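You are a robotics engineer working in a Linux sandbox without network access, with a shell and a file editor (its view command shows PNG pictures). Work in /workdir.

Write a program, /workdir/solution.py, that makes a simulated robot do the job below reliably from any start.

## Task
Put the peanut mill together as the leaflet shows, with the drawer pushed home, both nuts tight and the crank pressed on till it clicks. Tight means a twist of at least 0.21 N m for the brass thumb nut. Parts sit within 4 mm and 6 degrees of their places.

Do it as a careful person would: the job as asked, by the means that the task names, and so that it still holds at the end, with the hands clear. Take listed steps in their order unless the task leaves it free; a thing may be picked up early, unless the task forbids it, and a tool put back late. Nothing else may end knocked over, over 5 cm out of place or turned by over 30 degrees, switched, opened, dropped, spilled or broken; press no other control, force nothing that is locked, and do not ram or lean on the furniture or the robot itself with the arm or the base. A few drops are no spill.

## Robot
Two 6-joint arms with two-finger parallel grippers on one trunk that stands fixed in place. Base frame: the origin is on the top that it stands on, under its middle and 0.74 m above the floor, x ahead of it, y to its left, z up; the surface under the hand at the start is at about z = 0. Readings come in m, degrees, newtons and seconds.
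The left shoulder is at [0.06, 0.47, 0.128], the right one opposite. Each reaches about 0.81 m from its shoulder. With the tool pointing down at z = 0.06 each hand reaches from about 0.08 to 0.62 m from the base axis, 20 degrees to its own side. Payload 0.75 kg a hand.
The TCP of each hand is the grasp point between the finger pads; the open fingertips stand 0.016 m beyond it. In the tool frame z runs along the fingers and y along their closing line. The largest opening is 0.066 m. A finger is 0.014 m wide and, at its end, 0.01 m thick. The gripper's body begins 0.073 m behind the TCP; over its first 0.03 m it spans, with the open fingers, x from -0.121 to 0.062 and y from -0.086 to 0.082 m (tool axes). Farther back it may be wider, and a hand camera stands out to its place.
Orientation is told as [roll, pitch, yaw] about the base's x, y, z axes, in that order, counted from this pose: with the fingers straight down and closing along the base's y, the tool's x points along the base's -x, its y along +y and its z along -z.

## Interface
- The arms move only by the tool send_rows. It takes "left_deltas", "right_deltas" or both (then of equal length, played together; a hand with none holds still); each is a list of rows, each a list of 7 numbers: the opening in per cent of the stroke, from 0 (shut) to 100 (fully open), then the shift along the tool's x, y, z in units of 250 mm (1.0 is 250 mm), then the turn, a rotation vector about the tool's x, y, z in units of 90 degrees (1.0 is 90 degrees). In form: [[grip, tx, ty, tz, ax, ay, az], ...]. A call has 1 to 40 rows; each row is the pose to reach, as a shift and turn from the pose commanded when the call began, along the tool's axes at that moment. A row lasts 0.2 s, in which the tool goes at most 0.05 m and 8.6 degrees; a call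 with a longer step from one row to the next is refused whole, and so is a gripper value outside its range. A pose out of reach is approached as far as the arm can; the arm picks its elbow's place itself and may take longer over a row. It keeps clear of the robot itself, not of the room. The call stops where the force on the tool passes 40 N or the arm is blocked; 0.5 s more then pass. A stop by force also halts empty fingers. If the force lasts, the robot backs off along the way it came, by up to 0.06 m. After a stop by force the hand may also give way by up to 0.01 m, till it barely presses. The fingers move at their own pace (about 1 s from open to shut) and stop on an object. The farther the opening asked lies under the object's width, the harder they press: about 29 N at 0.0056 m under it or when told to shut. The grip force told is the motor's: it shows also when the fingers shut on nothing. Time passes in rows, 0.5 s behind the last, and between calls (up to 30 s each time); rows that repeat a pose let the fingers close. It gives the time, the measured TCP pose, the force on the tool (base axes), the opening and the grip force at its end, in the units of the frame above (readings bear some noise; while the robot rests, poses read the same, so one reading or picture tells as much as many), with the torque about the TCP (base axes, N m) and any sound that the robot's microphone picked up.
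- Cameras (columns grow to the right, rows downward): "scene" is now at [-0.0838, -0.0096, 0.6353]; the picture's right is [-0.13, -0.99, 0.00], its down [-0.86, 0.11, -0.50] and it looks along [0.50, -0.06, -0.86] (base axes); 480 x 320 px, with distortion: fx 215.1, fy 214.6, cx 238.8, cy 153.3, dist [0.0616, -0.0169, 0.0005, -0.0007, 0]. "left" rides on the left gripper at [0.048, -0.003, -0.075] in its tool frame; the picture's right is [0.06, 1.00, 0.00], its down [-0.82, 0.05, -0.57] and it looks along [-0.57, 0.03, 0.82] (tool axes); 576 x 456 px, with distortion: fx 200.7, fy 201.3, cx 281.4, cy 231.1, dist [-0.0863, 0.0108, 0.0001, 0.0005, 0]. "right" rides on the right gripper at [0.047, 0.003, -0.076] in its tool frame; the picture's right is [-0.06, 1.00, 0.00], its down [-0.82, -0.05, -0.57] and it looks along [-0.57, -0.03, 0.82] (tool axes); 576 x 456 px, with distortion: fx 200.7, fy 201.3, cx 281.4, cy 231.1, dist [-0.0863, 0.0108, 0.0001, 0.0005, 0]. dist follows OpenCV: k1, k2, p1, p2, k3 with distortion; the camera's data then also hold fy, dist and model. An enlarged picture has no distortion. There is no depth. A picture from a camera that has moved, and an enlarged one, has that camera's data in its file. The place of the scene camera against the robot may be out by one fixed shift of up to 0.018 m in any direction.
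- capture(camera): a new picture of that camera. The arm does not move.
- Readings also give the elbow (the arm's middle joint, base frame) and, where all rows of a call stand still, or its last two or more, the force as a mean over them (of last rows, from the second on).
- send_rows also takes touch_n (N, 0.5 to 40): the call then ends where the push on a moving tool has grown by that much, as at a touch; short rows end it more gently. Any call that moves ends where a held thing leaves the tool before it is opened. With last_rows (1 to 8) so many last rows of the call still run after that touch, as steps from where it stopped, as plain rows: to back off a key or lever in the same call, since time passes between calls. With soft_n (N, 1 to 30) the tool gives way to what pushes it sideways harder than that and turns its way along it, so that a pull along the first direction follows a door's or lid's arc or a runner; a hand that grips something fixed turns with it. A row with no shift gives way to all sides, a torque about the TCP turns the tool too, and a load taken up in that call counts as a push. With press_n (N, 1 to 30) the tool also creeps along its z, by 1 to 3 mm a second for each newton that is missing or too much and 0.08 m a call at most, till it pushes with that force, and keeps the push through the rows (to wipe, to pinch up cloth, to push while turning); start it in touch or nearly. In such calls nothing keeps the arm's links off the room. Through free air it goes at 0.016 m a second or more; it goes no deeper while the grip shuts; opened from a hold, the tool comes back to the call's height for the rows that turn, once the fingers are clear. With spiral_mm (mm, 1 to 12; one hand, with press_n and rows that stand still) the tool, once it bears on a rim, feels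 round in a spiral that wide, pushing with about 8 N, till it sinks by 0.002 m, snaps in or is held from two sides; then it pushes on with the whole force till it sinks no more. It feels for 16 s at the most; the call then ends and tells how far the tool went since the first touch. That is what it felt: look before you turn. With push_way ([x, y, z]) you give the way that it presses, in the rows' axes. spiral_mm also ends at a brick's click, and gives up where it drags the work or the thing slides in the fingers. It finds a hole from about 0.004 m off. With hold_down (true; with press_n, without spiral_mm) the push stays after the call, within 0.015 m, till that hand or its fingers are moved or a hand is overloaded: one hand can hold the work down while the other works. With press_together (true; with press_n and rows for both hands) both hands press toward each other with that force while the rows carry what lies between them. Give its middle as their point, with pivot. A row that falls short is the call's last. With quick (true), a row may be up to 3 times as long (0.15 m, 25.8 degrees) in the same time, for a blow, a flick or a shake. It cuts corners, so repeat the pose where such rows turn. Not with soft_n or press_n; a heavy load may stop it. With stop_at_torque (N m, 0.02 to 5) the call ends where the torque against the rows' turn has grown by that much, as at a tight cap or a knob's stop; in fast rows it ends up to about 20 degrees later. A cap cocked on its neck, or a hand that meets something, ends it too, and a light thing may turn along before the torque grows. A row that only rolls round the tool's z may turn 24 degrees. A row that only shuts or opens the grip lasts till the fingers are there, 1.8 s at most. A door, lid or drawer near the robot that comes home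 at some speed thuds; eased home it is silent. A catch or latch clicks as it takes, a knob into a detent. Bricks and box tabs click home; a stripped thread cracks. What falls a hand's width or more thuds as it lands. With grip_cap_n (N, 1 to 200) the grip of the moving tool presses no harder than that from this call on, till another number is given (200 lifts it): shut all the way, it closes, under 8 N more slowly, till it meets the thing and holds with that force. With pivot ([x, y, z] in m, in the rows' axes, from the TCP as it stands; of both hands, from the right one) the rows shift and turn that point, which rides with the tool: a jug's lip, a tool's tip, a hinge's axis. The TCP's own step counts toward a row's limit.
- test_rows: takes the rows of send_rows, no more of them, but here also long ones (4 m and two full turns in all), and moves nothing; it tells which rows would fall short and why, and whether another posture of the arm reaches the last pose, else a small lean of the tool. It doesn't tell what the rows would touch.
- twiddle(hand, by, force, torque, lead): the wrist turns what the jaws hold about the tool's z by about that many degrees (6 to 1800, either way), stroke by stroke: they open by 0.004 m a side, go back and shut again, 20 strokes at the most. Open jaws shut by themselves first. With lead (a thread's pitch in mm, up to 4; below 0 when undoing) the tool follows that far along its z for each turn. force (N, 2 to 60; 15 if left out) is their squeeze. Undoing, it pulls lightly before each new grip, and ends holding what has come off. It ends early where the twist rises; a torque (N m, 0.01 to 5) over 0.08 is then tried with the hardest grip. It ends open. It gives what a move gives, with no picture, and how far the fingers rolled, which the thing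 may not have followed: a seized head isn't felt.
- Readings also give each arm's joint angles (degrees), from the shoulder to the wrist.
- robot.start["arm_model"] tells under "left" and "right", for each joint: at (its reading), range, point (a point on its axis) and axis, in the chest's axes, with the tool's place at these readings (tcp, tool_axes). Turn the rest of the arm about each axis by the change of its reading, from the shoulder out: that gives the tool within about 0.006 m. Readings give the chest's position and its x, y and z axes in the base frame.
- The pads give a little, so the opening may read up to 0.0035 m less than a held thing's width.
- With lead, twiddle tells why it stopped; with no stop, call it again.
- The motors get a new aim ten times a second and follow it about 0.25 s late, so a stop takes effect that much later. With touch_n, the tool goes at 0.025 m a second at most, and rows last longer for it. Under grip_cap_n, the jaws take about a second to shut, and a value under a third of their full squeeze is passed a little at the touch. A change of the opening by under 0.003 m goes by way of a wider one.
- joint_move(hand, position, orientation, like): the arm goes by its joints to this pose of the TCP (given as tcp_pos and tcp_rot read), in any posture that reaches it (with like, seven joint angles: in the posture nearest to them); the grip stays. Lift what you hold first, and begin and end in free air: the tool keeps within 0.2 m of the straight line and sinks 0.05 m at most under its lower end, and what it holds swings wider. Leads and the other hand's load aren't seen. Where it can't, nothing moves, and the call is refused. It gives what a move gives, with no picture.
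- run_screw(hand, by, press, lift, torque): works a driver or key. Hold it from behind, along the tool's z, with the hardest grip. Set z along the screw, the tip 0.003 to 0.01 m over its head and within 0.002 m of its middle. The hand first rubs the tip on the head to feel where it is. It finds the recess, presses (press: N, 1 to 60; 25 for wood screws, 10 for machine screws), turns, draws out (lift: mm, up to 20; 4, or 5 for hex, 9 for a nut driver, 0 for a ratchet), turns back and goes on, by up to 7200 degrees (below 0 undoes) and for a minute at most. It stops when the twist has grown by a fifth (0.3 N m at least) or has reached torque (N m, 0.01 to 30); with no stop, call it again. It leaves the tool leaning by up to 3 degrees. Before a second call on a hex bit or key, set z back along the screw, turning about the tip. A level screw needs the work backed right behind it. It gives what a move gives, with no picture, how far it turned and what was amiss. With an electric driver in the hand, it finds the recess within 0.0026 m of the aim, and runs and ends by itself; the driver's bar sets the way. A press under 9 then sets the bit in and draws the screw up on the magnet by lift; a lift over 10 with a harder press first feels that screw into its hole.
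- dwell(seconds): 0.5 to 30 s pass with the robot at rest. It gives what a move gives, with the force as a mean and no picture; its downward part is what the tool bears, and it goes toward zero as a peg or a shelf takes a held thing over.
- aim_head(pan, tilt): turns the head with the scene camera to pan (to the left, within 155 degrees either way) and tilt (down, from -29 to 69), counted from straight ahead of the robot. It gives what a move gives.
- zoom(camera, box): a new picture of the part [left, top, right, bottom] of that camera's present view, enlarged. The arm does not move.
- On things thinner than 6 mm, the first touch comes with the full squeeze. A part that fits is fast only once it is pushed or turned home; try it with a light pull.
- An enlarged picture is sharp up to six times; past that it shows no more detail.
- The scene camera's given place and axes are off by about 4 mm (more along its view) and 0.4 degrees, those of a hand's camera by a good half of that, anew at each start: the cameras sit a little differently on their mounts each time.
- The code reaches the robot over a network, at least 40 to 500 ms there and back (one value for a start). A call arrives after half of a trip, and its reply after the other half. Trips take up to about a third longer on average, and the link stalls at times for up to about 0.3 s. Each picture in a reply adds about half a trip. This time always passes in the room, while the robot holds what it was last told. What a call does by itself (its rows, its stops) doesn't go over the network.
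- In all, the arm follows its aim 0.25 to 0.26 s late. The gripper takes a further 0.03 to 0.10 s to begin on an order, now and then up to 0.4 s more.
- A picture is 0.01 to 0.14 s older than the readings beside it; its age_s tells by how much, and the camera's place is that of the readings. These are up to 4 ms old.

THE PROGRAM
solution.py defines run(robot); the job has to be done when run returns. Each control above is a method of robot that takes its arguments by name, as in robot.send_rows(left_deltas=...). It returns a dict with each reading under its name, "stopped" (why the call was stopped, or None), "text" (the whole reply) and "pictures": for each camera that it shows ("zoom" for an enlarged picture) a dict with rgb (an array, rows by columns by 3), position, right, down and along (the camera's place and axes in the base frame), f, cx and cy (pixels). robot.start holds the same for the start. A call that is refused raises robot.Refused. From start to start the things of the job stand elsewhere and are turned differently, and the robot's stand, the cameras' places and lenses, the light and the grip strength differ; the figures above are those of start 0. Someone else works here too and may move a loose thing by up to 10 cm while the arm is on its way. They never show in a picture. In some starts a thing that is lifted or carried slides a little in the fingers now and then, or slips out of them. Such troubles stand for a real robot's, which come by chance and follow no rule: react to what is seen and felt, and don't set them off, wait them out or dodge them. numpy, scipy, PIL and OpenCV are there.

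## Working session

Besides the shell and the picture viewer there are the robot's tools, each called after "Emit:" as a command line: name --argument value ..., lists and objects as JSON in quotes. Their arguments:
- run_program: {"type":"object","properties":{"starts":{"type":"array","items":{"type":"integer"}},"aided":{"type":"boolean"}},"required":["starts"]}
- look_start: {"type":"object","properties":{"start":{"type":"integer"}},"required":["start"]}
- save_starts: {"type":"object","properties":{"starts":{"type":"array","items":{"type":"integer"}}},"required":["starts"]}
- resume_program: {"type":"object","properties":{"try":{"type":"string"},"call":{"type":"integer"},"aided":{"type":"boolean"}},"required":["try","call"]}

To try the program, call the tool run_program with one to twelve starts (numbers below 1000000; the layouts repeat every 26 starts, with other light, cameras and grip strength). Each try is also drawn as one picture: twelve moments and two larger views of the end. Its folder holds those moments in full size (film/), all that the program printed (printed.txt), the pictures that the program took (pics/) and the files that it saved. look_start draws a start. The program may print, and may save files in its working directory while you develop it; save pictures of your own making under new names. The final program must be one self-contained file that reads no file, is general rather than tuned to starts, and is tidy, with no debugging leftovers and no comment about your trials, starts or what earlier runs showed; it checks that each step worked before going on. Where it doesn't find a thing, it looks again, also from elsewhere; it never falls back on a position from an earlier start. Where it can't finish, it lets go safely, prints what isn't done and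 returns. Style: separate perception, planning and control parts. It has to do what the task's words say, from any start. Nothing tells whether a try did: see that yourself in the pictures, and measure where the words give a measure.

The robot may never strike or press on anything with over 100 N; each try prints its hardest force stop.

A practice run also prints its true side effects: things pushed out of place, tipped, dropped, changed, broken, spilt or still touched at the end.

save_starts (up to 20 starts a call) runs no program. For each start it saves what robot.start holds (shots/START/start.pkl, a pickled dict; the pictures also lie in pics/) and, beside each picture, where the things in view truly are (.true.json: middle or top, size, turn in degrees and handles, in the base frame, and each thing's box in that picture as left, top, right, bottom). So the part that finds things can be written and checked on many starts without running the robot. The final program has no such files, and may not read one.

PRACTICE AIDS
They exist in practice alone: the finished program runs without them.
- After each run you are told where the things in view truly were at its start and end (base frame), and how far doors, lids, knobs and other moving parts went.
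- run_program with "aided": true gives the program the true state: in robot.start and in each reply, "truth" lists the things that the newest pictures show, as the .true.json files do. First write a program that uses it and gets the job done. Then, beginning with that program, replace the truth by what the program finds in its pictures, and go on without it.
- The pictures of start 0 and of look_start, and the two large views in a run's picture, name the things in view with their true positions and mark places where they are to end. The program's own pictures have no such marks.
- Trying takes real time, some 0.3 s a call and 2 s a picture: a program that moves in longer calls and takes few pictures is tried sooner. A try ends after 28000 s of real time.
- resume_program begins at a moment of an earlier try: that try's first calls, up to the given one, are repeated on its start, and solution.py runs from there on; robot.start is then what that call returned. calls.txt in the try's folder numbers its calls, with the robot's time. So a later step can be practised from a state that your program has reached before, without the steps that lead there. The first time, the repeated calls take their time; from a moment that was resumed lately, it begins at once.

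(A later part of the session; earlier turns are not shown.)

```bash
cd /workdir; for r in runs/049* runs/050*; do echo "== $r"; grep -a 'twist . True' $r/log.txt | sed 's/  */ /g' | cut -c1-170; done | head -90; ls runs/050_start82
```

```text
== runs/049_start78
[157 502s] twist l True turned [-1.1 0.9 -0. ] [ 0.1 -0.1 -57.9] torque [0.01, 0.06, -0.25] gap 26.3 32.9
[159 505s] twist l True turned [ 1. 0.8 -0.2] [ 0.1 -0. -3.6] torque [-0.09, -0.01, -0.35] gap 26.3 32.3
[213 761s] twist r True turned [-0.2 -0.8 -0.7] [ -0. 0.3 -53.7] torque [-0.14, 0.01, -0.29] gap 26.5 32.8
[215 764s] twist r True turned [0.9 0.5 0.4] [ 0.3 -0.1 -3. ] torque [-0.05, 0.02, -0.21] gap 26.7 32.3
== runs/049_start83
[180 572s] twist l True turned [ 0.2 0.3 -0. ] [ 0.1 -0.2 -24.9] torque [-0.08, 0.06, -0.3] gap 26.2 28.9
[182 576s] twist l True turned [1.1 0.9 0.1] [ 0.2 -0.2 -2.5] torque [-0.09, 0.01, -0.29] gap 26.6 29.5
[261 909s] twist r True turned [-1. -0.1 -0.2] [ -0.1 0.5 -50.1] torque [-0.13, 0.01, -0.25] gap 26.3 29.4
[263 912s] twist r True turned [-2.3 -0.5 -0.2] [-0.3 0.5 -2.3] torque [-0.09, 0.04, -0.22] gap 26.8 29.0
== runs/050_start79
[171 564s] twist l True turned [ 0.3 0.4 -0.2] [ 0.2 -0. -54.4] torque [-0.07, 0.04, -0.24] gap 26.4 31.7
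[173 568s] twist l True turned [-0.5 -0.9 -0.1] [-0.2 0.1 -2.5] torque [-0.05, 0.01, -0.04] gap 26.6 32.2
[227 806s] twist r True turned [-1. 0.2 0.1] [ -0. 0.3 -54.3] torque [-0.06, -0.04, -0.29] gap 26.4 32.4
[229 810s] twist r True turned [-0. 0.3 -0. ] [ 0.2 -0. -3.1] torque [-0.08, 0.01, -0.26] gap 26.5 31.5
== runs/050_start80
[161 587s] twist l True turned [-1.4 -0.6 -0.2] [ 0.1 -0. -56.3] torque [-0.09, -0.02, -0.3] gap 26.5 26.5
[163 591s] twist l True turned [-0.1 -0. 0. ] [-0. 0.2 -3.5] torque [-0.1, -0.03, -0.4] gap 26.8 25.8
[216 825s] twist r True turned [ 0.3 -0. 0.1] [ -0. -0.3 -12.6] torque [-0.13, 0.0, -0.29] gap 26.6 26.4
[218 829s] twist r True turned [0.5 0.5 0. ] [ 0.1 0. -14.9] torque [-0.13, -0.03, -0.32] gap 26.4 25.5
== runs/050_start81
[153 556s] twist l True turned [ 0.4 0.5 -0.2] [ -0.1 -0.1 -60. ] torque [-0.05, -0.05, -0.29] gap 26.4 33.1
[155 560s] twist l True turned [1.3 0.8 0. ] [ 0. -0.3 -4.1] torque [-0.03, -0.05, -0.37] gap 26.6 32.8
[211 824s] twist r True turned [-0.8 0.4 0.2] [ 0.2 0.1 -15.4] torque [-0.07, 0.02, -0.31] gap 26.2 33.2
[213 829s] twist r True turned [2.3 0.4 0.3] [ 0.1 -0.1 -17.4] torque [-0.1, -0.05, -0.33] gap 26.6 33.2
== runs/050_start82
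[177 588s] twist l True turned [ 0.1 -0.1 -0.1] [ -0. -0. -16.2] torque [-0.06, 0.01, -0.36] gap 26.3 31.4
[179 592s] twist l True turned [ 0.2 -0.9 0.3] [ -0.4 0.1 -17.6] torque [-0.11, 0.13, -0.35] gap 26.5 32.1
[308 1146s] twist r True turned [-0.2 0.5 -0.1] [ 0.2 -0.2 -13.2] torque [-0.08, -0.07, -0.29] gap 26.5 32.2
[310 1150s] twist r True turned [0. 0. 0.1] [ 0.1 0. -14.8] torque [-0.13, -0.03, -0.3] gap 26.6 32.3
== runs/050_start84
[153 504s] twist l True turned [-0.9 -0. 0. ] [ 0. 0. -56.3] torque [-0.05, 0.05, -0.28] gap 26.4 32.8
[155 508s] twist l True turned [0.4 0.5 0. ] [ 0.2 0. -2.7] torque [-0.04, 0.07, -0.33] gap 26.3 32.9
[210 754s] twist r True turned [-0.4 -0.2 -0. ] [ -0.1 -0. -12.7] torque [-0.12, 0.0, -0.33] gap 26.4 32.9
[212 757s] twist r True turned [ 2.4 -0.5 0.3] [ 0. -0.1 -15.3] torque [-0.08, 0.01, -0.29] gap 26.2 32.8
== runs/050_start85
[162 574s] twist l True turned [-0.7 -0.3 -0.3] [ -0.2 0. -30.6] torque [-0.03, 0.03, -0.32] gap 26.6 33.0
[164 578s] twist l True turned [ 2.4 1.1 -0.1] [-0.2 -0.1 -4.3] torque [-0.11, -0.09, -0.36] gap 26.3 33.1
[222 843s] twist r True turned [0.6 0.5 0. ] [ 0.1 -0.1 -13.5] torque [-0.1, -0.17, -0.33] gap 26.4 32.8
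[224 847s] twist r True turned [2.9 0.1 0.2] [ 0.2 -0.1 -14.3] torque [-0.11, -0.2, -0.29] gap 26.5 33.2
== runs/050_start86
[162 536s] twist l True turned [ 0.3 0.5 -0.1] [ -0. 0.1 -14.3] torque [0.0, 0.06, -0.23] gap 26.5 32.9
[164 540s] twist l True turned [-0. -0.2 -0.1] [ 0. 0.1 -16.5] torque [0.07, 0.09, -0.29] gap 26.7 32.9
[221 781s] twist r True turned [-1.6 0.2 -0.1] [ -0.1 0.3 -13.6] torque [-0.08, 0.01, -0.31] gap 26.4 33.2
[223 785s] twist r True turned [ 2. -0.9 0. ] [ -0.3 -0.1 -15.8] torque [-0.12, -0.04, -0.29] gap 26.2 32.8
== runs/050_start87
[159 516s] twist l True turned [-0.5 0.2 -0. ] [ -0. 0.2 -20. ] torque [-0.12, -0.09, -0.33] gap 26.1 33.0
[161 520s] twist l True turned [ 1.8 0.8 -0.2] [-0.1 -0.1 -3.2] torque [-0.11, -0.1, -0.26] gap 27.0 33.1
[216 757s] twist r True turned [-0.2 0.5 -0.1] [ 0.2 0.1 -14.1] torque [-0.11, 0.0, -0.33] gap 26.7 33.1
[218 760s] twist r True turned [2.5 0.6 0.4] [ 0.3 0.1 -16. ] torque [-0.1, 0.0, -0.36] gap 26.4 33.1
== runs/050_start88
[161 537s] twist l True turned [-1. -0.4 -0.4] [ -0. 0. -59.2] torque [-0.01, -0.01, -0.28] gap 26.9 23.8
[163 541s] twist l True turned [-0.5 -0.5 0.1] [-0.1 0.2 -4. ] torque [-0.07, -0.06, -0.19] gap 26.4 24.0
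[218 792s] twist r True turned [-1.3 1.3 -0. ] [ 0.4 0.3 -15.9] torque [-0.09, 0.01, -0.3] gap 26.2 24.0
[220 796s] twist r True turned [ 2.7 -0.5 -0.2] [ 0. -0. -18.3] torque [-0.08, -0.04, -0.32] gap 26.8 24.1
== runs/050_start89
[154 522s] twist l True turned [-0.1 0.5 -0.1] [ 0.1 -0. -39.7] torque [-0.14, -0.03, -0.33] gap 26.4 32.6
[156 526s] twist l True turned [0.4 0. 0.1] [ -0. -0.1 -11.6] torque [-0.13, 0.01, -0.35] gap 26.4 33.1
[210 791s] twist r True turned [ 0. -0.6 -0.2] [ -0.2 0. -54.8] torque [0.12, -0.05, -0.31] gap 26.4 32.4
[212 794s] twist r True turned [1.2 0.6 0.1] [ 0.3 0.1 -3.4] torque [-0.05, -0.05, -0.34] gap 26.3 32.7
== runs/050_start90
[163 677s] twist l True turned [ 0.3 -0.7 0.2] [ -0.3 -0. -18.9] torque [-0.09, 0.02, -0.28] gap 26.6 22.6
[165 682s] twist l True turned [-0.5 -1.4 -0. ] [ -0.1 0.1 -21.3] torque [-0.06, -0.05, -0.24] gap 26.7 22.6
[220 943s] twist r True turned [-0.3 0. -0.1] [ 0. 0.2 -6.5] torque [-0.07, 0.04, -0.21] gap 26.7 23.1
[222 948s] twist r True turned [0.7 0.6 0.5] [-0. 0.1 -8.6] torque [-0.05, -0.02, -0.16] gap 26.6 23.1
calls.txt
ck115.bin
ck140.bin
ck160.bin
ck183.bin
ck193.bin
ck2.bin
ck204.bin
ck231.bin
ck257.bin
ck291.bin
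ck314.bin
ck348.bin
ck36.bin
ck375.bin
ck378.bin
ck381.bin
ck4.bin
ck48.bin
ck50.bin
ck62.bin
ck73.bin
ck91.bin
film
film.png
log.txt
pics
printed.txt
solution.py
suspects204.pkl
suspects231.pkl
suspects257.pkl
suspects73.pkl
v001.jpg
v002.jpg
v007.jpg
v010.jpg
v012.jpg
v018.jpg
v019.jpg
v021.jpg
v022.jpg
v026.jpg
v027.jpg
v032.jpg
v033.jpg
v040.jpg
v048.jpg
v053.jpg
v056.jpg
v058.jpg
v068.jpg
v069.jpg
v073.jpg
v076.jpg
v078.jpg
v084.jpg
v086.jpg
v088.jpg
v091.jpg
v094.jpg
v096.jpg
v102.jpg
v104.jpg
v106.jpg
v112.jpg
v115.jpg
v118.jpg
v120.jpg
v126.jpg
v127.jpg
v130.jpg
v131.jpg
v133.jpg
v134.jpg
v136.jpg
v137.jpg
v140.jpg
v145.jpg
v147.jpg
v156.jpg
v158.jpg
v160.jpg
v183.jpg
v186.jpg
v188.jpg
v199.jpg
v200.jpg
v204.jpg
v208.jpg
v210.jpg
v217.jpg
v226.jpg
v227.jpg
v231.jpg
v235.jpg
v237.jpg
v243.jpg
v252.jpg
v253.jpg
v257.jpg
v260.jpg
v262.jpg
v269.jpg
v279.jpg
v281.jpg
v287.jpg
v289.jpg
v291.jpg
v314.jpg
v317.jpg
v319.jpg
v325.jpg
v326.jpg
v328.jpg
v329.jpg
v331.jpg
v332.jpg
v334.jpg
v335.jpg
v337.jpg
v338.jpg
v340.jpg
v341.jpg
v344.jpg
v345.jpg
v348.jpg
v351.jpg
v353.jpg
v359.jpg
v360.jpg
v362.jpg
v363.jpg
v365.jpg
v366.jpg
v372.jpg
v375.jpg
v377.jpg
v379.jpg
v380.jpg
v381.jpg
views.pkl
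```

```bash
cd /workdir; grep -al '      nut \[' runs/*/log.txt; ./lg 050_start81 205 216 220; ./lg 050_start81 148 158 220; ./lg 050_start90 215 225 220
```

```text
runs/025_start1/log.txt
[205 800s] roll r [0, 64, -64, 64, -64, 64, -64] pinch [0.1 -80.8 117.9] [0.1 -0.6 121.9] F [2 3 1] gap 34.5 0.0 9.7s
[206 810s] roll r [0, 64, -64, 64, -64, 64, -64] pinch [-0.2 -82.5 116.8] [0 0 122] F [0 1 0] gap 34.5 0.0 9.6s
[207 813s] twist r False turned [-0.1 0.2 -0.3] [0.1 -0.1 -62.8] torque [-0.19, -0.15, 0.09] gap 26.3 32.5
[208 815s] roll r [-63] pinch [-0.3 -82 116.5] [0.2 -0.2 120.9] F [0 0 1] gap 34.1 0.0 2.3s
[209 819s] twist r False turned [0.1 -0.2 -0.2] [-0.1 0.1 -63.2] torque [-0.14, 0.07, 0.22] gap 26.4 32.7
[210 821s] roll r [-64] pinch [0.2 -82.3 116.3] [-0.2 -0.1 120.9] F [-1 -1 0] gap 34.2 0.1 2.2s
[211 824s] send_rows {'stop_at_torque': 0.22} stopped in row 6 (right hand): the torque grew by the amount asked; the commanded pose is now the measured one 
[211 824s] twist r True turned [-0.8 0.4 0.2] [0.2 0.1 -15.4] torque [-0.07, 0.02, -0.31] gap 26.2 33.2
[212 826s] roll r [-16] pinch [-3 -81.8 116.5] [0.8 0.1 122.2] F [-2 -1 -2] gap 34.3 0.1 2.2s
[213 829s] send_rows {'stop_at_torque': 0.22} stopped in row 6 (right hand): the torque grew by the amount asked; the commanded pose is now the measured one 
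[213 829s] twist r True turned [2.3 0.4 0.3] [0.1 -0.1 -17.4] torque [-0.1, -0.05, -0.33] gap 26.6 33.2
[214 830s] roll r [15] pinch [0.3 -81.8 116.8] [0.3 -0.1 91] F [0 0 -1] gap 34.2 0.1 1.8s
[214 830s] --- release ['right', 'far nut', 'body']
[215 832s] grip r 44 gap 43.4 force 0.1
[216 834s] move r 45.0 to [229 -54 171] err [-0.7 -0.3 1.8] [0.4 0 0.5] F [0 0 -2] gap 43.4
[216 834s] --- check_seated ['right', 'far nut']
[148 526s] roll l [0, 64, -64, 64, -64, 64, -64] pinch [0 82.3 118.8] [-0.1 -0.2 -58.4] F [0 0 0] gap 34.7 0.0 9.6s
[149 536s] roll l [0, 64, -64, 64, -64, 64, -64] pinch [0.4 81.7 117.9] [0 -0.4 -58] F [0 -1 2] gap 34.7 0.0 10.0s
[150 546s] roll l [0, 64, -64, 64, -64, 64, -64] pinch [0.2 82.1 117.2] [0.1 -0.2 -57.7] F [0 1 0] gap 34.7 0.0 9.7s
[151 549s] twist l False turned [-0.3 -0.5 -0.2] [0 0 -63.3] torque [0.03, 0.11, 0.08] gap 26.1 33.0
[152 552s] roll l [-63] pinch [-0.2 81.6 117] [-0.2 0 -58.8] F [-1 1 -0] gap 34.6 0.1 2.2s
[153 556s] send_rows {'stop_at_torque': 0.22} stopped in row 12 (left hand): the torque grew by the amount asked; the commanded pose is now the measured one 
[153 556s] twist l True turned [0.4 0.5 -0.2] [-0.1 -0.1 -60] torque [-0.05, -0.05, -0.29] gap 26.4 33.1
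[154 558s] roll l [-61] pinch [-1.3 80 117] [-0.9 0.1 -57.3] F [2 -2 -1] gap 34.1 0.0 2.2s
[155 560s] send_rows {'stop_at_torque': 0.22} stopped in row 5 (left hand): the torque grew by the amount asked; the commanded pose is now the measured one 
[155 560s] twist l True turned [1.3 0.8 0] [0 -0.3 -4.1] torque [-0.03, -0.05, -0.37] gap 26.6 32.8
[156 562s] roll l [29] pinch [0.8 81.6 117.1] [-0.4 -0.2 -88.7] F [2 -2 -2] gap 34.3 0.1 2.0s
[156 562s] --- release ['left', 'near nut', 'body']
[157 563s] grip l 44 gap 43.2 force 0.0
[158 566s] move l 45.0 to [245 111 171] err [-0.5 1 3.4] [-0.6 -0.2 0.8] F [0 0 -3] gap 43.2
[158 566s] --- check_seated ['left', 'near nut']
[215 927s] roll r [0, 64, -64, 64, -64, 64, -64] pinch [-0.3 -80.8 118] [0.2 -0.5 121.7] F [0 3 1] gap 34.9 0.1 9.9s
[216 931s] twist r False turned [0 -0.7 -0.2] [0 0.4 -63] torque [0.05, -0.15, 0.08] gap 26.6 23.7
[217 933s] roll r [-63] pinch [0.4 -82.4 117] [-0.2 -0.1 121] F [-2 -3 -0] gap 34.3 0.1 2.4s
[218 939s] twist r False turned [-1.5 0.2 0] [0.1 0.1 -62.3] torque [0.04, -0.14, 0.33] gap 26.5 22.7
[219 941s] roll r [-63] pinch [-0.3 -81.5 117] [-0.1 -0.3 120.4] F [0 1 1] gap 34.4 0.0 2.5s
[220 943s] send_rows {'stop_at_torque': 0.22} stopped in row 5 (right hand): the torque grew by the amount asked; the commanded pose is now the measured one 
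[220 943s] twist r True turned [-0.3 0 -0.1] [0 0.2 -6.5] torque [-0.07, 0.04, -0.21] gap 26.7 23.1
[221 945s] roll r [-8] pinch [-1 -82.3 117.1] [1 0.3 121.6] F [-1 -2 -2] gap 34.5 0.1 2.1s
[222 948s] send_rows {'stop_at_torque': 0.22} stopped in row 5 (right hand): the torque grew by the amount asked; the commanded pose is now the measured one 
[222 948s] twist r True turned [0.7 0.6 0.5] [0 0.1 -8.6] torque [-0.05, -0.02, -0.16] gap 26.6 23.1
[223 950s] roll r [23] pinch [0.8 -81.3 117.4] [0.8 0.1 90.8] F [0 -1 -1] gap 34.6 0.0 2.2s
[223 950s] --- release ['right', 'far nut', 'body']
[224 951s] grip r 44 gap 43.5 force 0.0
[225 954s] move r 45.0 to [213 -19 171] err [1.4 2.1 3.7] [0.8 0 0.3] F [2 6 -0] gap 43.5
[225 954s] --- check_seated ['right', 'far nut']
```

```bash
cd /workdir; ./lg 049_start78 262 290 220;  ./lg 050_start87 277 290 220
```

```text
[262 876s] see right body OK 0.81/25 moved [-0.5 0.1 0] [0 0 0]
[262 876s] see right cover OK 0.85/64 moved [0 -0.1 0] [0 0 -0] in mill [0.7 0.5 144.9] [0 0.1 72.1]
[262 876s] see right spindle FAIL 0.00/0 0.00/0 moved [0 0 0] [0 0 -0] in mill [0 -0.2 76.3] [0 0.1 -63.1]
[262 876s] see right crank OK 0.78/105 moved [-0.6 -0.7 -0] [-0.8 0.7 0.7] in mill [-1.9 -1.1 209.9] [-1 0.9 0.4]
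[263 876s] see scene body OK 0.86/841 moved [0 0 -0] [0 0 -0]
[263 876s] see scene cover OK 0.94/195 moved [0 0 0.1] [0 0 0] in mill [0.8 0.5 145] [0 0.2 72.1]
[263 876s] see scene spindle OK 0.72/22 moved [0 0 0] [0 0 0] in mill [0 -0.2 76.3] [0 0.1 -63.1]
[263 876s] see scene crank OK 0.85/96 moved [0 -0.3 0] [-0.1 0.2 -0.2] in mill [-1.9 -1.4 210] [-1.1 1.1 0.2]
[264 882s] move r 11.1 to [235 68 222] err [-0.1 -1.1 -0.7] [-0.1 -0.2 -0.1] F [3 10 2] gap 25.4 [0.2 -1.5 198.3] [-0.1 -0.2 -0.1]
[265 882s] see right body OK 0.98/27 moved [-0.1 0 0] [0 0 0]
[265 882s] see right cover OK 0.88/79 moved [-0.1 -0.2 -0.1] [-0.1 0 0] in mill [0.8 0.5 145] [0 0.2 72.1]
[265 882s] see right spindle FAIL 0.00/0 0.00/0 moved [0 0 0] [0 0 -0] in mill [0 -0.2 76.3] [0 0.1 -63.1]
[265 882s] see right crank OK 0.79/105 moved [0 -0.1 -0] [-0.1 0.2 -0.1] in mill [-0.4 -1.3 198.2] [-0.3 0 -0.2]
[266 882s] see scene body OK 0.87/845 moved [0 0 -0] [0 0 -0]
[266 882s] see scene cover OK 0.95/160 moved [0 0 0] [0 0 0] in mill [0.8 0.5 145] [0 0.2 72.1]
[266 882s] see scene spindle FAIL 0.00/0 0.00/0 moved [0 0 0] [0 0 0] in mill [0 -0.2 76.3] [0 0.1 -63.1]
[266 882s] see scene crank OK 0.81/87 moved [-0.1 0.1 -0.2] [0 0.1 -0.1] in mill [-0.4 -1.2 198] [-0.3 0.1 -0.3]
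[267 888s] move r T 10.1 to [235 68 211] err [-0.2 -0.9 0.1] [-0.3 0 -0.1] F [4 11 2] gap 25.4 [0 -1.4 188.1] [-0.3 0 -0.1]
[268 888s] see right body OK 0.97/31 moved [0 0 0] [0 0 0]
[268 888s] see right cover OK 0.88/77 moved [0 0 0] [0 0 0] in mill [0.8 0.5 145] [0 0.2 72.1]
[268 888s] see right spindle FAIL 0.00/0 0.00/0 moved [0 0 0] [0 0 0] in mill [0 -0.2 76.3] [0 0.1 -63.1]
[268 888s] see right crank OK 0.81/105 moved [0 -0.1 -0] [0 0.1 -0.1] in mill [-0.5 -1.2 188.1] [-0.4 0.1 -0.1]
[269 888s] see scene body OK 0.87/816 moved [0 0 -0] [0 0 -0]
[269 888s] see scene cover OK 0.94/125 moved [0 0 0] [0 0 -0] in mill [0.8 0.5 145] [0 0.2 72.1]
[269 888s] see scene spindle FAIL 0.00/0 0.00/0 moved [0 0 0] [0 0 0] in mill [0 -0.2 76.3] [0 0.1 -63.1]
[269 888s] see scene crank OK 0.82/84 moved [0 0 -0.1] [0 0.1 -0] in mill [-0.6 -1.2 188] [-0.4 0.2 -0.1]
[270 893s] move r T 8.0 to [235 68 203] err [-0.6 -1.1 2.1] [0.2 0 0.2] F [3 9 4] gap 25.4 [-0.4 -1.4 182.1] [0.2 0 0.2]
[271 895s] send_rows {} heard: snap 
[271 895s] move r T 6.3 to [235 68 199] err [-0.6 -1.1 4.4] [0.5 0 0.1] F [0 0 4] gap 25.4 [-0.4 -1.3 180.3] [0.5 0 0.1]
[272 896s] move r T 1.3 to [235 68 204] err [-0.7 -1.4 -0.4] [-0.1 0.2 -0] F [-4 -8 -5] gap 25.4 [-0.6 -1.8 180.5] [-0.1 0.2 -0]
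[272 896s] --- release ['right', 'crank', 'body']
[273 899s] grip r 42 gap 41.2 force 0.0
[274 901s] move r 45.0 to [233 51 245] err [-1.1 -0.8 -0.3] [0 -0.2 0.1] F [0 0 -2] gap 41.2
[274 901s] --- check_seated ['right', 'crank']
[275 901s] see right body OK 0.90/139 moved [0 0.1 -0] [0 0 0]
[275 901s] see right crank OK 0.58/178 0.69/177 moved [-0.8 -2.8 2.4] [0.1 1 0.8] in mill [-0.7 -2.8 180.2] [0.1 1 0.8]
[276 912s] move r 418.1 to [300 -360 285] err [0.3 -0.7 -1] [1.2 -0.4 0.1] F [3 2 2] gap 41.2
[277 914s] move r 44.0 to [300 -360 240] err [2.2 -2.2 1.9] [0.1 -0.1 0.1] F [2 0 2] gap 41.2
[278 914s] see scene body OK 0.88/185 moved [0 0 -0] [0 0 -0]
[278 914s] see scene crank OK 0.84/241 moved [0 0.2 0.1] [0.1 0.2 -0.1] in mill [-0.8 -2.6 180.3] [0.2 1.2 0.6]
[278 914s] !!! trouble in check_seated : the crank does not sit in its place
[278 914s] !!! trouble in fit_crank : the crank does not sit in its place
[278 914s] === checkpoint 278 recover ['crank'] offsets [-0.3 0 -0.2 0.2 -0.2 -5.7] [0.4 0.3 -0.4 -1.4 -0.2 1]
[279 914s] truth {'name': 'mill crank', 'centre': [0.233, 0.031, 0.206], 'yaw': -89.0, 'tilt': 1, 'foot_top_z': [0.178, 0.234]}
[279 914s] --- survey ['crank']
[281 914s] see scene body OK 0.86/550 moved [0 0 0] [0 0 -0]
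[281 914s] see scene crank OK 0.89/123 moved [0 0 -0] [0 0 -0] in mill [-0.8 -2.6 180.3] [0.2 1.2 0.6]
[281 914s] === checkpoint 281 fit_crank ['crank'] offsets [-0.3 0 -0.2 0.2 -0.2 -5.7] [0.4 0.3 -0.4 -1.4 -0.2 1]
[281 914s] --- check_seated ['right', 'crank']
[282 914s] see right body FAIL 0.00/0 moved [0 0 0] [0 0 0]
[282 914s] see right crank FAIL 0.00/0 0.00/0 moved [0 0 0] [0 0 -0] in mill [0 0 178] [0 0 -0]
[283 914s] see scene body OK 0.90/192 moved [0 0 -0] [0 0 -0]
[283 914s] see scene crank OK 0.74/240 moved [0.9 -1.8 0.5] [0.7 0.3 0.8] in mill [0.9 -1.7 178.5] [0.6 0.3 0.8]
[283 914s] --- out_of_place []
[284 914s] see scene body OK 0.87/802 moved [0 0 -0] [0 0 -0]
[284 914s] see scene drawer OK 0.89/234 moved [0 0 -0] [0 -0.1 -0] in mill [-55.2 1.4 14.3] [-0.1 0.3 0]
[284 914s] see scene hopper OK 0.76/278 moved [0 0 0] [0 0 -0] in mill [-0.3 -0.2 96.5] [0.3 0 -0]
[284 914s] see scene cover OK 0.57/200 0.92/199 moved [-0.5 -1 -0.5] [0.2 0.1 -0] in mill [0.3 -0.5 144.5] [0.2 0.2 72.1]
[284 914s] see scene crank OK 0.76/243 moved [0 -0.1 0] [0 -0.1 -0] in mill [0.9 -1.8 178.5] [0.7 0.2 0.8]
[284 914s] --- clear_away []
[284 914s] === checkpoint 284 end offsets [-0.3 0 -0.2 0.2 -0.2 -5.7] [0.4 0.3 -0.3 -1.4 -0.2 1]
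[284 914s] real time 2028
[277 905s] send_rows {} heard: snap 
[277 905s] move r T 8.5 to [247 48 202] err [-1.3 -0.4 0.7] [0.2 -0.2 0.2] F [2 5 3] gap 25.6 [-1 -1.2 180.7] [0.3 -0.1 0.2]
[278 906s] move r T 1.5 to [247 48 203] err [-1.3 -0.3 -0.4] [0 -0.1 0.2] F [-3 -8 -4] gap 25.6 [-1 -1.2 180.8] [0.1 -0.1 0.2]
[278 906s] --- release ['right', 'crank', 'body']
[279 908s] grip r 42 gap 41.4 force 0.1
[280 910s] move r 45.0 to [242 32 245] err [-0.1 -0.6 1.9] [0.1 0.1 -0.1] F [0 0 -3] gap 41.4
[280 910s] --- check_seated ['right', 'crank']
[281 910s] see right body OK 0.94/112 moved [-0.2 0 -0] [0 0 0]
[281 910s] see right crank OK 0.60/165 0.74/161 moved [-1.5 -2.1 2.6] [0.4 1.3 -0.2] in mill [-1 -2.3 180.6] [0.1 1.3 -0.2]
[282 920s] move r 397.8 to [300 -360 285] err [2.2 -1.5 -0.3] [0.8 -0.4 0.2] F [4 2 3] gap 41.4
[283 922s] move r 44.8 to [300 -360 240] err [-0.5 0.2 2.2] [0.2 -0.2 -0.1] F [3 0 2] gap 41.4
[284 922s] see scene body OK 0.96/210 moved [0 0 -0] [0 0 -0]
[284 922s] see scene crank OK 0.81/240 moved [0 0.1 0] [0.1 0.1 -0.1] in mill [-1 -2.2 180.6] [0.2 1.5 -0.3]
[284 922s] !!! trouble in check_seated : the crank does not sit in its place
[284 922s] !!! trouble in fit_crank : the crank does not sit in its place
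[284 922s] === checkpoint 284 recover ['crank'] offsets [-0.1 -0.5 0.3 0.3 -1.3 -1] [-0.4 -0.2 0.4 1.3 -1.4 0.5]
[285 922s] truth {'name': 'mill crank', 'centre': [0.235, 0.012, 0.206], 'yaw': -102.0, 'tilt': 1, 'foot_top_z': [0.178, 0.234]}
[285 922s] --- survey ['crank']
[287 922s] see scene body OK 0.88/594 moved [0 0 0] [0 0 0]
[287 922s] see scene crank OK 0.87/179 moved [0 0 -0] [0 0 -0] in mill [-1 -2.2 180.6] [0.2 1.5 -0.3]
[287 922s] === checkpoint 287 fit_crank ['crank'] offsets [-0.1 -0.5 0.3 0.3 -1.3 -1] [-0.4 -0.2 0.4 1.3 -1.4 0.5]
[287 922s] --- check_seated ['right', 'crank']
[288 922s] see right body FAIL 0.98/15 moved [0 0 -0] [0 0 0]
[288 922s] see right crank FAIL 0.00/0 0.00/0 moved [0 0 -0] [0 0 0] in mill [0 0 178] [0 0 -0]
[289 922s] see scene body OK 0.95/213 moved [0 0 -0] [0 0 -0]
[289 922s] see scene crank OK 0.72/242 moved [0.6 -1.4 0.4] [0.8 0.1 0.1] in mill [0.9 -1.2 178.4] [0.8 0.2 0.1]
[289 922s] --- out_of_place []
[290 922s] see scene body OK 0.91/816 moved [0 0 -0] [0 0 0]
[290 922s] see scene drawer OK 0.88/232 moved [0.1 0 -0] [0 -0.2 -0.1] in mill [-54.9 1.3 13.6] [-0.4 -0.7 0]
[290 922s] see scene hopper OK 0.84/253 moved [0 0 -0] [0 0 0] in mill [0.6 0.7 96.5] [0 0 -0.2]
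[290 922s] see scene cover OK 0.67/200 0.92/200 moved [-0.1 -1.1 -0.1] [0.1 0 -0] in mill [0.3 -0.4 144.9] [0.1 0.3 82.5]
[290 922s] see scene crank OK 0.75/242 moved [0 -0.1 0.1] [0 -0.1 -0] in mill [0.9 -1.3 178.5] [0.8 0.2 0.1]
[290 922s] --- clear_away []
[290 922s] === checkpoint 290 end offsets [-0.1 -0.5 0.3 0.2 -1.3 -1] [-0.4 -0.2 0.4 1.3 -1.4 0.5]
[290 922s] real time 2298
```

```bash
cd /workdir; grep -a 'twist\|      nut \[\|roll ' runs/025_start1/log.txt | sed 's/  */ /g' | cut -c1-200 | tail -70; grep -al 'nut' runs/*/printed.txt | head -30
```

```text
[123 350s] roll l [-64, 64, -64, 64, -64, 64, -64] pinch [ -0.3 81.6 122.9] [ -0.1 -0.1 -58.5] F [ 0. -0. -1.] gap 34.3 0.0 10.6s
[124 350s] nut [(-19.0, 0, 0.108)]
[125 360s] roll l [-1, 64, -64, 64, -64, 64, -64] pinch [ -0.2 81.4 122.1] [ -0.2 -0.1 -58.4] F [ 1. -2. -0.] gap 35.2 0.1 9.8s
[126 360s] nut [(156.0, 0, 0.107)]
[127 370s] roll l [0, 64, -64, 64, -64, 64, -64] pinch [ 0.2 81.3 121.6] [ -0.2 -0.2 -57.5] F [-0. -1. 1.] gap 34.9 0.1 10.3s
[128 370s] nut [(-28.0, 0, 0.106)]
[129 381s] roll l [0, 64, -64, 64, -64, 64, -64] pinch [ -0.3 81.8 121.5] [ -0.1 -0.2 -58.1] F [ 1. -2. -0.] gap 34.6 0.0 10.5s
[130 381s] nut [(145.0, 0, 0.106)]
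[131 391s] roll l [0, 64, -64, 64, -64, 64, -64] pinch [ -0.1 82.3 121. ] [ -0.2 -0.1 -57.8] F [ 1. -0. -0.] gap 34.5 0.0 10.4s
[132 391s] nut [(-34.0, 0, 0.105)]
[133 401s] roll l [0, 64, -64, 64, -64, 64, -64] pinch [ 0.5 81.7 120.4] [ -0.2 -0.3 -58.3] F [1. 0. 0.] gap 34.6 0.1 10.1s
[134 401s] nut [(147.0, 0, 0.104)]
[135 412s] roll l [0, 64, -64, 64, -64, 64, -64] pinch [ -0.1 82.7 119.7] [ -0. -0. -58.1] F [-0. 1. -1.] gap 34.5 0.2 10.3s
[136 412s] nut [(-34.0, 0, 0.104)]
[137 422s] roll l [0, 64, -64, 64, -64, 64, -64] pinch [ 0.2 81.5 119.1] [ -0.2 -0.3 -58.2] F [ 0. -1. 0.] gap 34.2 0.0 10.0s
[138 422s] nut [(141.0, 0, 0.103)]
[139 431s] roll l [0, 64, -64, 64, -64, 64, -64] pinch [ 0.3 81.6 118.3] [ -0.1 -0.2 -57.6] F [ 1. -0. 1.] gap 34.3 0.1 9.5s
[140 431s] nut [(-46.0, 0, 0.103)]
[141 441s] roll l [0, 64, -64, 64, -64, 64, -64] pinch [ -0.1 82. 117.3] [ -0.1 0. -58.5] F [-1. 2. 0.] gap 34.2 0.2 9.5s
[142 441s] nut [(128.0, 0, 0.102)]
[143 451s] roll l [0, 64, -64, 64, -64, 64, -64] pinch [ -0.2 82. 116.7] [ -0.1 -0.1 -57.7] F [ 0. 1. -0.] gap 34.6 0.1 10.0s
[144 451s] nut [(-59.0, 0, 0.101)]
[145 454s] twist l False turned [-0.2 0. -0.2] [ 0. 0.1 -63.4] torque [-0.14, -0.27, 0.13] gap 26.5 30.9
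[146 454s] nut [(-123.0, 0, 0.101)]
[147 456s] roll l [-63] pinch [ -0.1 82. 116.4] [ -0. -0.1 -58.4] F [ 0. -1. 0.] gap 34.4 0.1 2.1s
[148 456s] nut [(-123.0, 0, 0.101)]
[149 459s] twist l True turned [-0.1 0.1 -0.1] [ -0. 0.2 -27.4] torque [-0.03, 0.02, -0.26] gap 26.3 30.9
[150 459s] nut [(-147.0, 0, 0.101)]
[151 461s] roll l [-28] pinch [ -1.9 80.9 115.8] [ -0.7 0.4 -57.3] F [ 2. -2. -0.] gap 34.5 0.1 1.9s
[152 461s] nut [(-147.0, 0, 0.101)]
[153 462s] twist l True turned [ 1.5 1.6 -0.5] [ 0.2 -0.1 -2.6] torque [0.01, -0.04, -0.32] gap 26.5 30.9
[154 462s] nut [(-151.0, 0, 0.101)]
[155 464s] roll l [30] pinch [ 0.1 81.9 115.3] [ -0.4 0.1 -89. ] F [ 1. -1. 0.] gap 34.4 0.0 1.8s
[156 464s] nut [(-151.0, 0, 0.101)]
[195 578s] roll r [64] pinch [ 1.1 -80.8 121.6] [ 0.1 -0.5 58.5] F [ 1. 2. -5.] gap 26.6 31.2 4.2s
[196 578s] nut [(112.0, 0, 0.108)]
[197 588s] roll r [-64, 64, -64, 64, -64, 64, -64] pinch [ -0.6 -82.3 123.2] [ 0.1 0.1 120.9] F [-0. 2. -0.] gap 34.2 0.1 10.1s
[198 588s] nut [(-69.0, 0, 0.108)]
[199 598s] roll r [-1, 64, -64, 64, -64, 64, -64] pinch [ -0.5 -81.9 123.5] [ 0.2 -0. 122.1] F [1. 3. 0.] gap 34.5 0.1 9.9s
[200 598s] nut [(108.0, 0, 0.107)]
[201 607s] roll r [0, 64, -64, 64, -64, 64, -64] pinch [ 0.4 -81.5 123.1] [ 0.1 -0.4 122.2] F [ 1. 4. -1.] gap 34.5 0.0 9.4s
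[202 607s] nut [(-79.0, 0, 0.106)]
[203 617s] roll r [0, 64, -64, 64, -64, 64, -64] pinch [ -0.5 -82.4 122.4] [ 0.1 0. 121.7] F [-1. -4. -1.] gap 34.9 0.0 9.9s
[204 617s] nut [(92.0, 0, 0.106)]
[205 627s] roll r [0, 64, -64, 64, -64, 64, -64] pinch [ 0.3 -82.4 122.4] [ -0.2 -0.1 122.4] F [-2. -4. -1.] gap 34.8 0.0 10.1s
[206 627s] nut [(-91.0, 0, 0.105)]
[207 637s] roll r [0, 64, -64, 64, -64, 64, -64] pinch [ -0.3 -82.1 121. ] [ -0.1 -0.2 121.8] F [-0. 1. 2.] gap 34.8 0.1 10.2s
[208 637s] nut [(86.0, 0, 0.104)]
[209 648s] roll r [0, 64, -64, 64, -64, 64, -64] pinch [ 0.2 -82. 120.6] [ 0. -0.2 122.3] F [-0. -1. -1.] gap 34.9 0.0 10.2s
[210 648s] nut [(-94.0, 0, 0.104)]
[211 658s] roll r [0, 64, -64, 64, -64, 64, -64] pinch [ 0.2 -81.5 120. ] [ 0.1 -0.4 121.9] F [1. 1. 0.] gap 34.8 0.0 10.1s
[212 658s] nut [(86.0, 0, 0.103)]
[213 668s] roll r [0, 64, -64, 64, -64, 64, -64] pinch [ -0.1 -81.7 119.6] [ 0. -0.2 122.1] F [-0. -2. 0.] gap 34.9 0.0 10.1s
[214 668s] nut [(-93.0, 0, 0.103)]
[215 678s] roll r [0, 64, -64, 64, -64, 64, -64] pinch [ -0.6 -82.3 118. ] [ 0.3 -0.1 121.9] F [-0. 0. -1.] gap 34.9 0.1 10.1s
[216 678s] nut [(87.0, 0, 0.102)]
[217 688s] roll r [0, 64, -64, 64, -64, 64, -64] pinch [ 0.2 -81.6 118. ] [ 0.1 -0.4 122. ] F [1. 3. 1.] gap 34.9 0.1 10.1s
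[218 688s] nut [(-94.0, 0, 0.101)]
[219 691s] twist r False turned [ 0.3 0. -0.3] [ 0.1 0.2 -63. ] torque [-0.07, 0.05, 0.08] gap 26.4 31.0
[220 691s] nut [(-157.0, 0, 0.101)]
[221 693s] roll r [-63] pinch [ -0.2 -82.5 117.8] [ -0.1 -0.2 120.9] F [-1. -2. -0.] gap 34.5 0.0 2.1s
[222 693s] nut [(-157.0, 0, 0.101)]
[223 698s] twist r True turned [ 0.4 0.5 -0.1] [ 0.2 0.2 -55.9] torque [-0.11, 0.0, -0.28] gap 26.1 30.9
[224 698s] nut [(154.0, 0, 0.101)]
[225 700s] roll r [-57] pinch [ -2. -80.2 117.2] [ 0.6 -0.9 122.3] F [3. 8. 1.] gap 34.4 0.0 2.1s
[226 700s] nut [(154.0, 0, 0.101)]
[227 702s] twist r True turned [0.4 1. 0.1] [ 0.3 -0. -2.4] torque [-0.08, 0.0, -0.24] gap 26.2 31.1
[228 702s] nut [(150.0, 0, 0.101)]
[229 704s] roll r [30] pinch [ -2.9 -83.5 118.7] [ 0.3 0.2 90.8] F [-2. -4. -1.] gap 34.4 0.0 1.8s
[230 704s] nut [(150.0, 0, 0.101)]
runs/002_start0/printed.txt
runs/015_start1/printed.txt
runs/026_start7/printed.txt
runs/029_start32/printed.txt
runs/029_start5/printed.txt
runs/037_start31/printed.txt
runs/037_start38/printed.txt
runs/046_start2/printed.txt
runs/046_start4/printed.txt
runs/048_start64/printed.txt
```

View /workdir/runs/049_start78/v275.jpg

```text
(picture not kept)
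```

```bash
cd /workdir; sed -n 205,216p runs/050_start81/calls.txt | cut -c1-250; cat > solution.py <<'E'
import numpy as np
def run(robot):
    H='right'; out=open('log.txt','w')
    def say(*a): print(*a,file=out,flush=True)
    def rows(angles,grip,**k): return robot.send_rows(**{H+'_deltas':[[grip,0,0,0,0,0,a/90] for a in angles]},**k)
    def show(tag,r):
        t=r.get('truth') or robot.capture(camera=H)['truth']
        t=robot.capture(camera=H)['truth']
        n=[x for x in t if 'thumb' in x['name'] and np.linalg.norm(np.array(x['centre'])-r[H+'_tcp_pos'])<.04]
        say(tag,'t %.1f'%r['clock'],'tool',r[H+'_tcp_rot'][2],'tz',r[H+'_wrist_torque'][2],'gap',r[H+'_finger_gap'],'nut',[x['yaw'] for x in n],r['stopped'],[l for l in r['text'].split('\n') if l.startswith('heard')])
        return r
    r=show('start',robot.dwell(seconds=0.5)); y0=r[H+'_tcp_rot'][2]
    loose=52.4
    for i in range(2):
        r=show('twist',rows([0,*np.linspace(0,64,11)],0,stop_at_torque=0.22))
        d=r[H+'_tcp_rot'][2]-y0
        r=show('open',rows([0,0],loose))
        r=show('back',rows([d/2,d,d],loose))
    r=show('shut',rows([0,0],0))
    for i in range(9):
        r=show('step',rows([1.25,2.5,2.5,2.5],0))
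        if r[H+'_wrist_torque'][2]>0.55: break
    r=show('open',rows([0,0],loose))
    r=show('shut',rows([0,0],0))
    for i in range(16):
        r=show('undo',rows([-1.25,-2.5,-2.5,-2.5],0))
E
```

```text
205 800.0 s send_rows
206 809.6 s send_rows
207 813.0 s send_rows
208 815.3 s send_rows
209 819.1 s send_rows
210 821.3 s send_rows
211 823.8 s send_rows
212 826.0 s send_rows
213 828.7 s send_rows
214 830.5 s send_rows
215 831.9 s send_rows
216 834.4 s send_rows
```

Emit:
resume_program --try "050_start81" --call 210 --aided true

```text
start 81: the program crashed; ended at 824 s after 7 calls; force stops 0; side effects: none; picture: runs/051_start81/film.png
truly, at the start (base frame, m): peanut mill body middle [0.226, 0.03, 0.063], turned -95.0 degrees; mill drawer middle [0.129, 0.293, 0.027], turned -90.0 degrees; grinding ring middle [0.052, -0.17, 0.015], turned -90.0 degrees; grinding spindle middle [0.15, -0.32, 0.063], turned -90.0 degrees; mill hopper middle [0.25, -0.23, 0.032], turned -90.0 degrees; hopper cover middle [0.15, -0.2, 0.017], turned -90.0 degrees; brass thumb nut middle [0.012, 0.324, 0.013], turned -90.0 degrees; brass thumb nut middle [0.012, 0.26, 0.013], turned -90.0 degrees; mill crank middle [0.06, -0.287, 0.031], turned -90.0 degrees; finished pastry roll middle [0.464, 0.44, 0.014], turned -87.0 degrees; small brown tray middle [0.495, 0.44, 0.011], turned -90.0 degrees; mill parts tray middle [0.15, -0.24, 0.017], turned -90.0 degrees; large pastry sheet middle [0.444, -0.42, 0.016]; finished pastry roll middle [0.522, 0.44, 0.014], turned -94.0 degrees; blue pastry board middle [0.48, -0.42, 0.008], turned -90.0 degrees; drawer tray middle [0.097, 0.293, 0.007], turned -90.0 degrees
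truly, at the end (base frame, m): peanut mill body middle [0.226, 0.03, 0.063], turned -95.0 degrees; mill drawer middle [0.214, 0.033, 0.037], turned -95.0 degrees; grinding ring middle [0.236, 0.031, 0.085], turned -19.0 degrees; grinding spindle middle [0.237, 0.029, 0.135], turned 41.0 degrees; mill hopper middle [0.237, 0.03, 0.124], turned -95.0 degrees; hopper cover middle [0.15, -0.2, 0.017], turned -90.0 degrees; brass thumb nut middle [0.216, -0.092, 0.015], turned -76.0 degrees; brass thumb nut middle [0.243, 0.111, 0.11], turned -172.0 degrees; mill crank middle [0.06, -0.287, 0.031], turned -90.0 degrees; mill parts tray middle [0.15, -0.24, 0.017], turned -90.0 degrees; finished pastry roll middle [0.464, 0.44, 0.014], turned -87.0 degrees; peanut mill leaflet middle [0.506, 0.03, 0.133], turned -85.0 degrees; small brown tray middle [0.495, 0.44, 0.011], turned -90.0 degrees; finished pastry roll middle [0.522, 0.44, 0.014], turned -94.0 degrees; drawer tray middle [0.097, 0.293, 0.007], turned -90.0 degrees; large pastry sheet middle [0.444, -0.42, 0.016]
Traceback (most recent call last):
  File "solution.py", line 18, in run
    r=show('back',rows([d/2,d,d],loose))
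                  ~~~~^^^^^^^^^^^^^^^^^
  File "solution.py", line 5, in rows
    def rows(angles,grip,**k): return robot.send_rows(**{H+'_deltas':[[grip,0,0,0,0,0,a/90] for a in angles]},**k)
                                      ~~~~~~~~~~~~~~~^^^^^^^^^^^^^^^^^^^^^^^^^^^^^^^^^^^^^^^^^^^^^^^^^^^^^^^^^^^^^
Refused: row 1 steps farther than a row can; nothing moved
```

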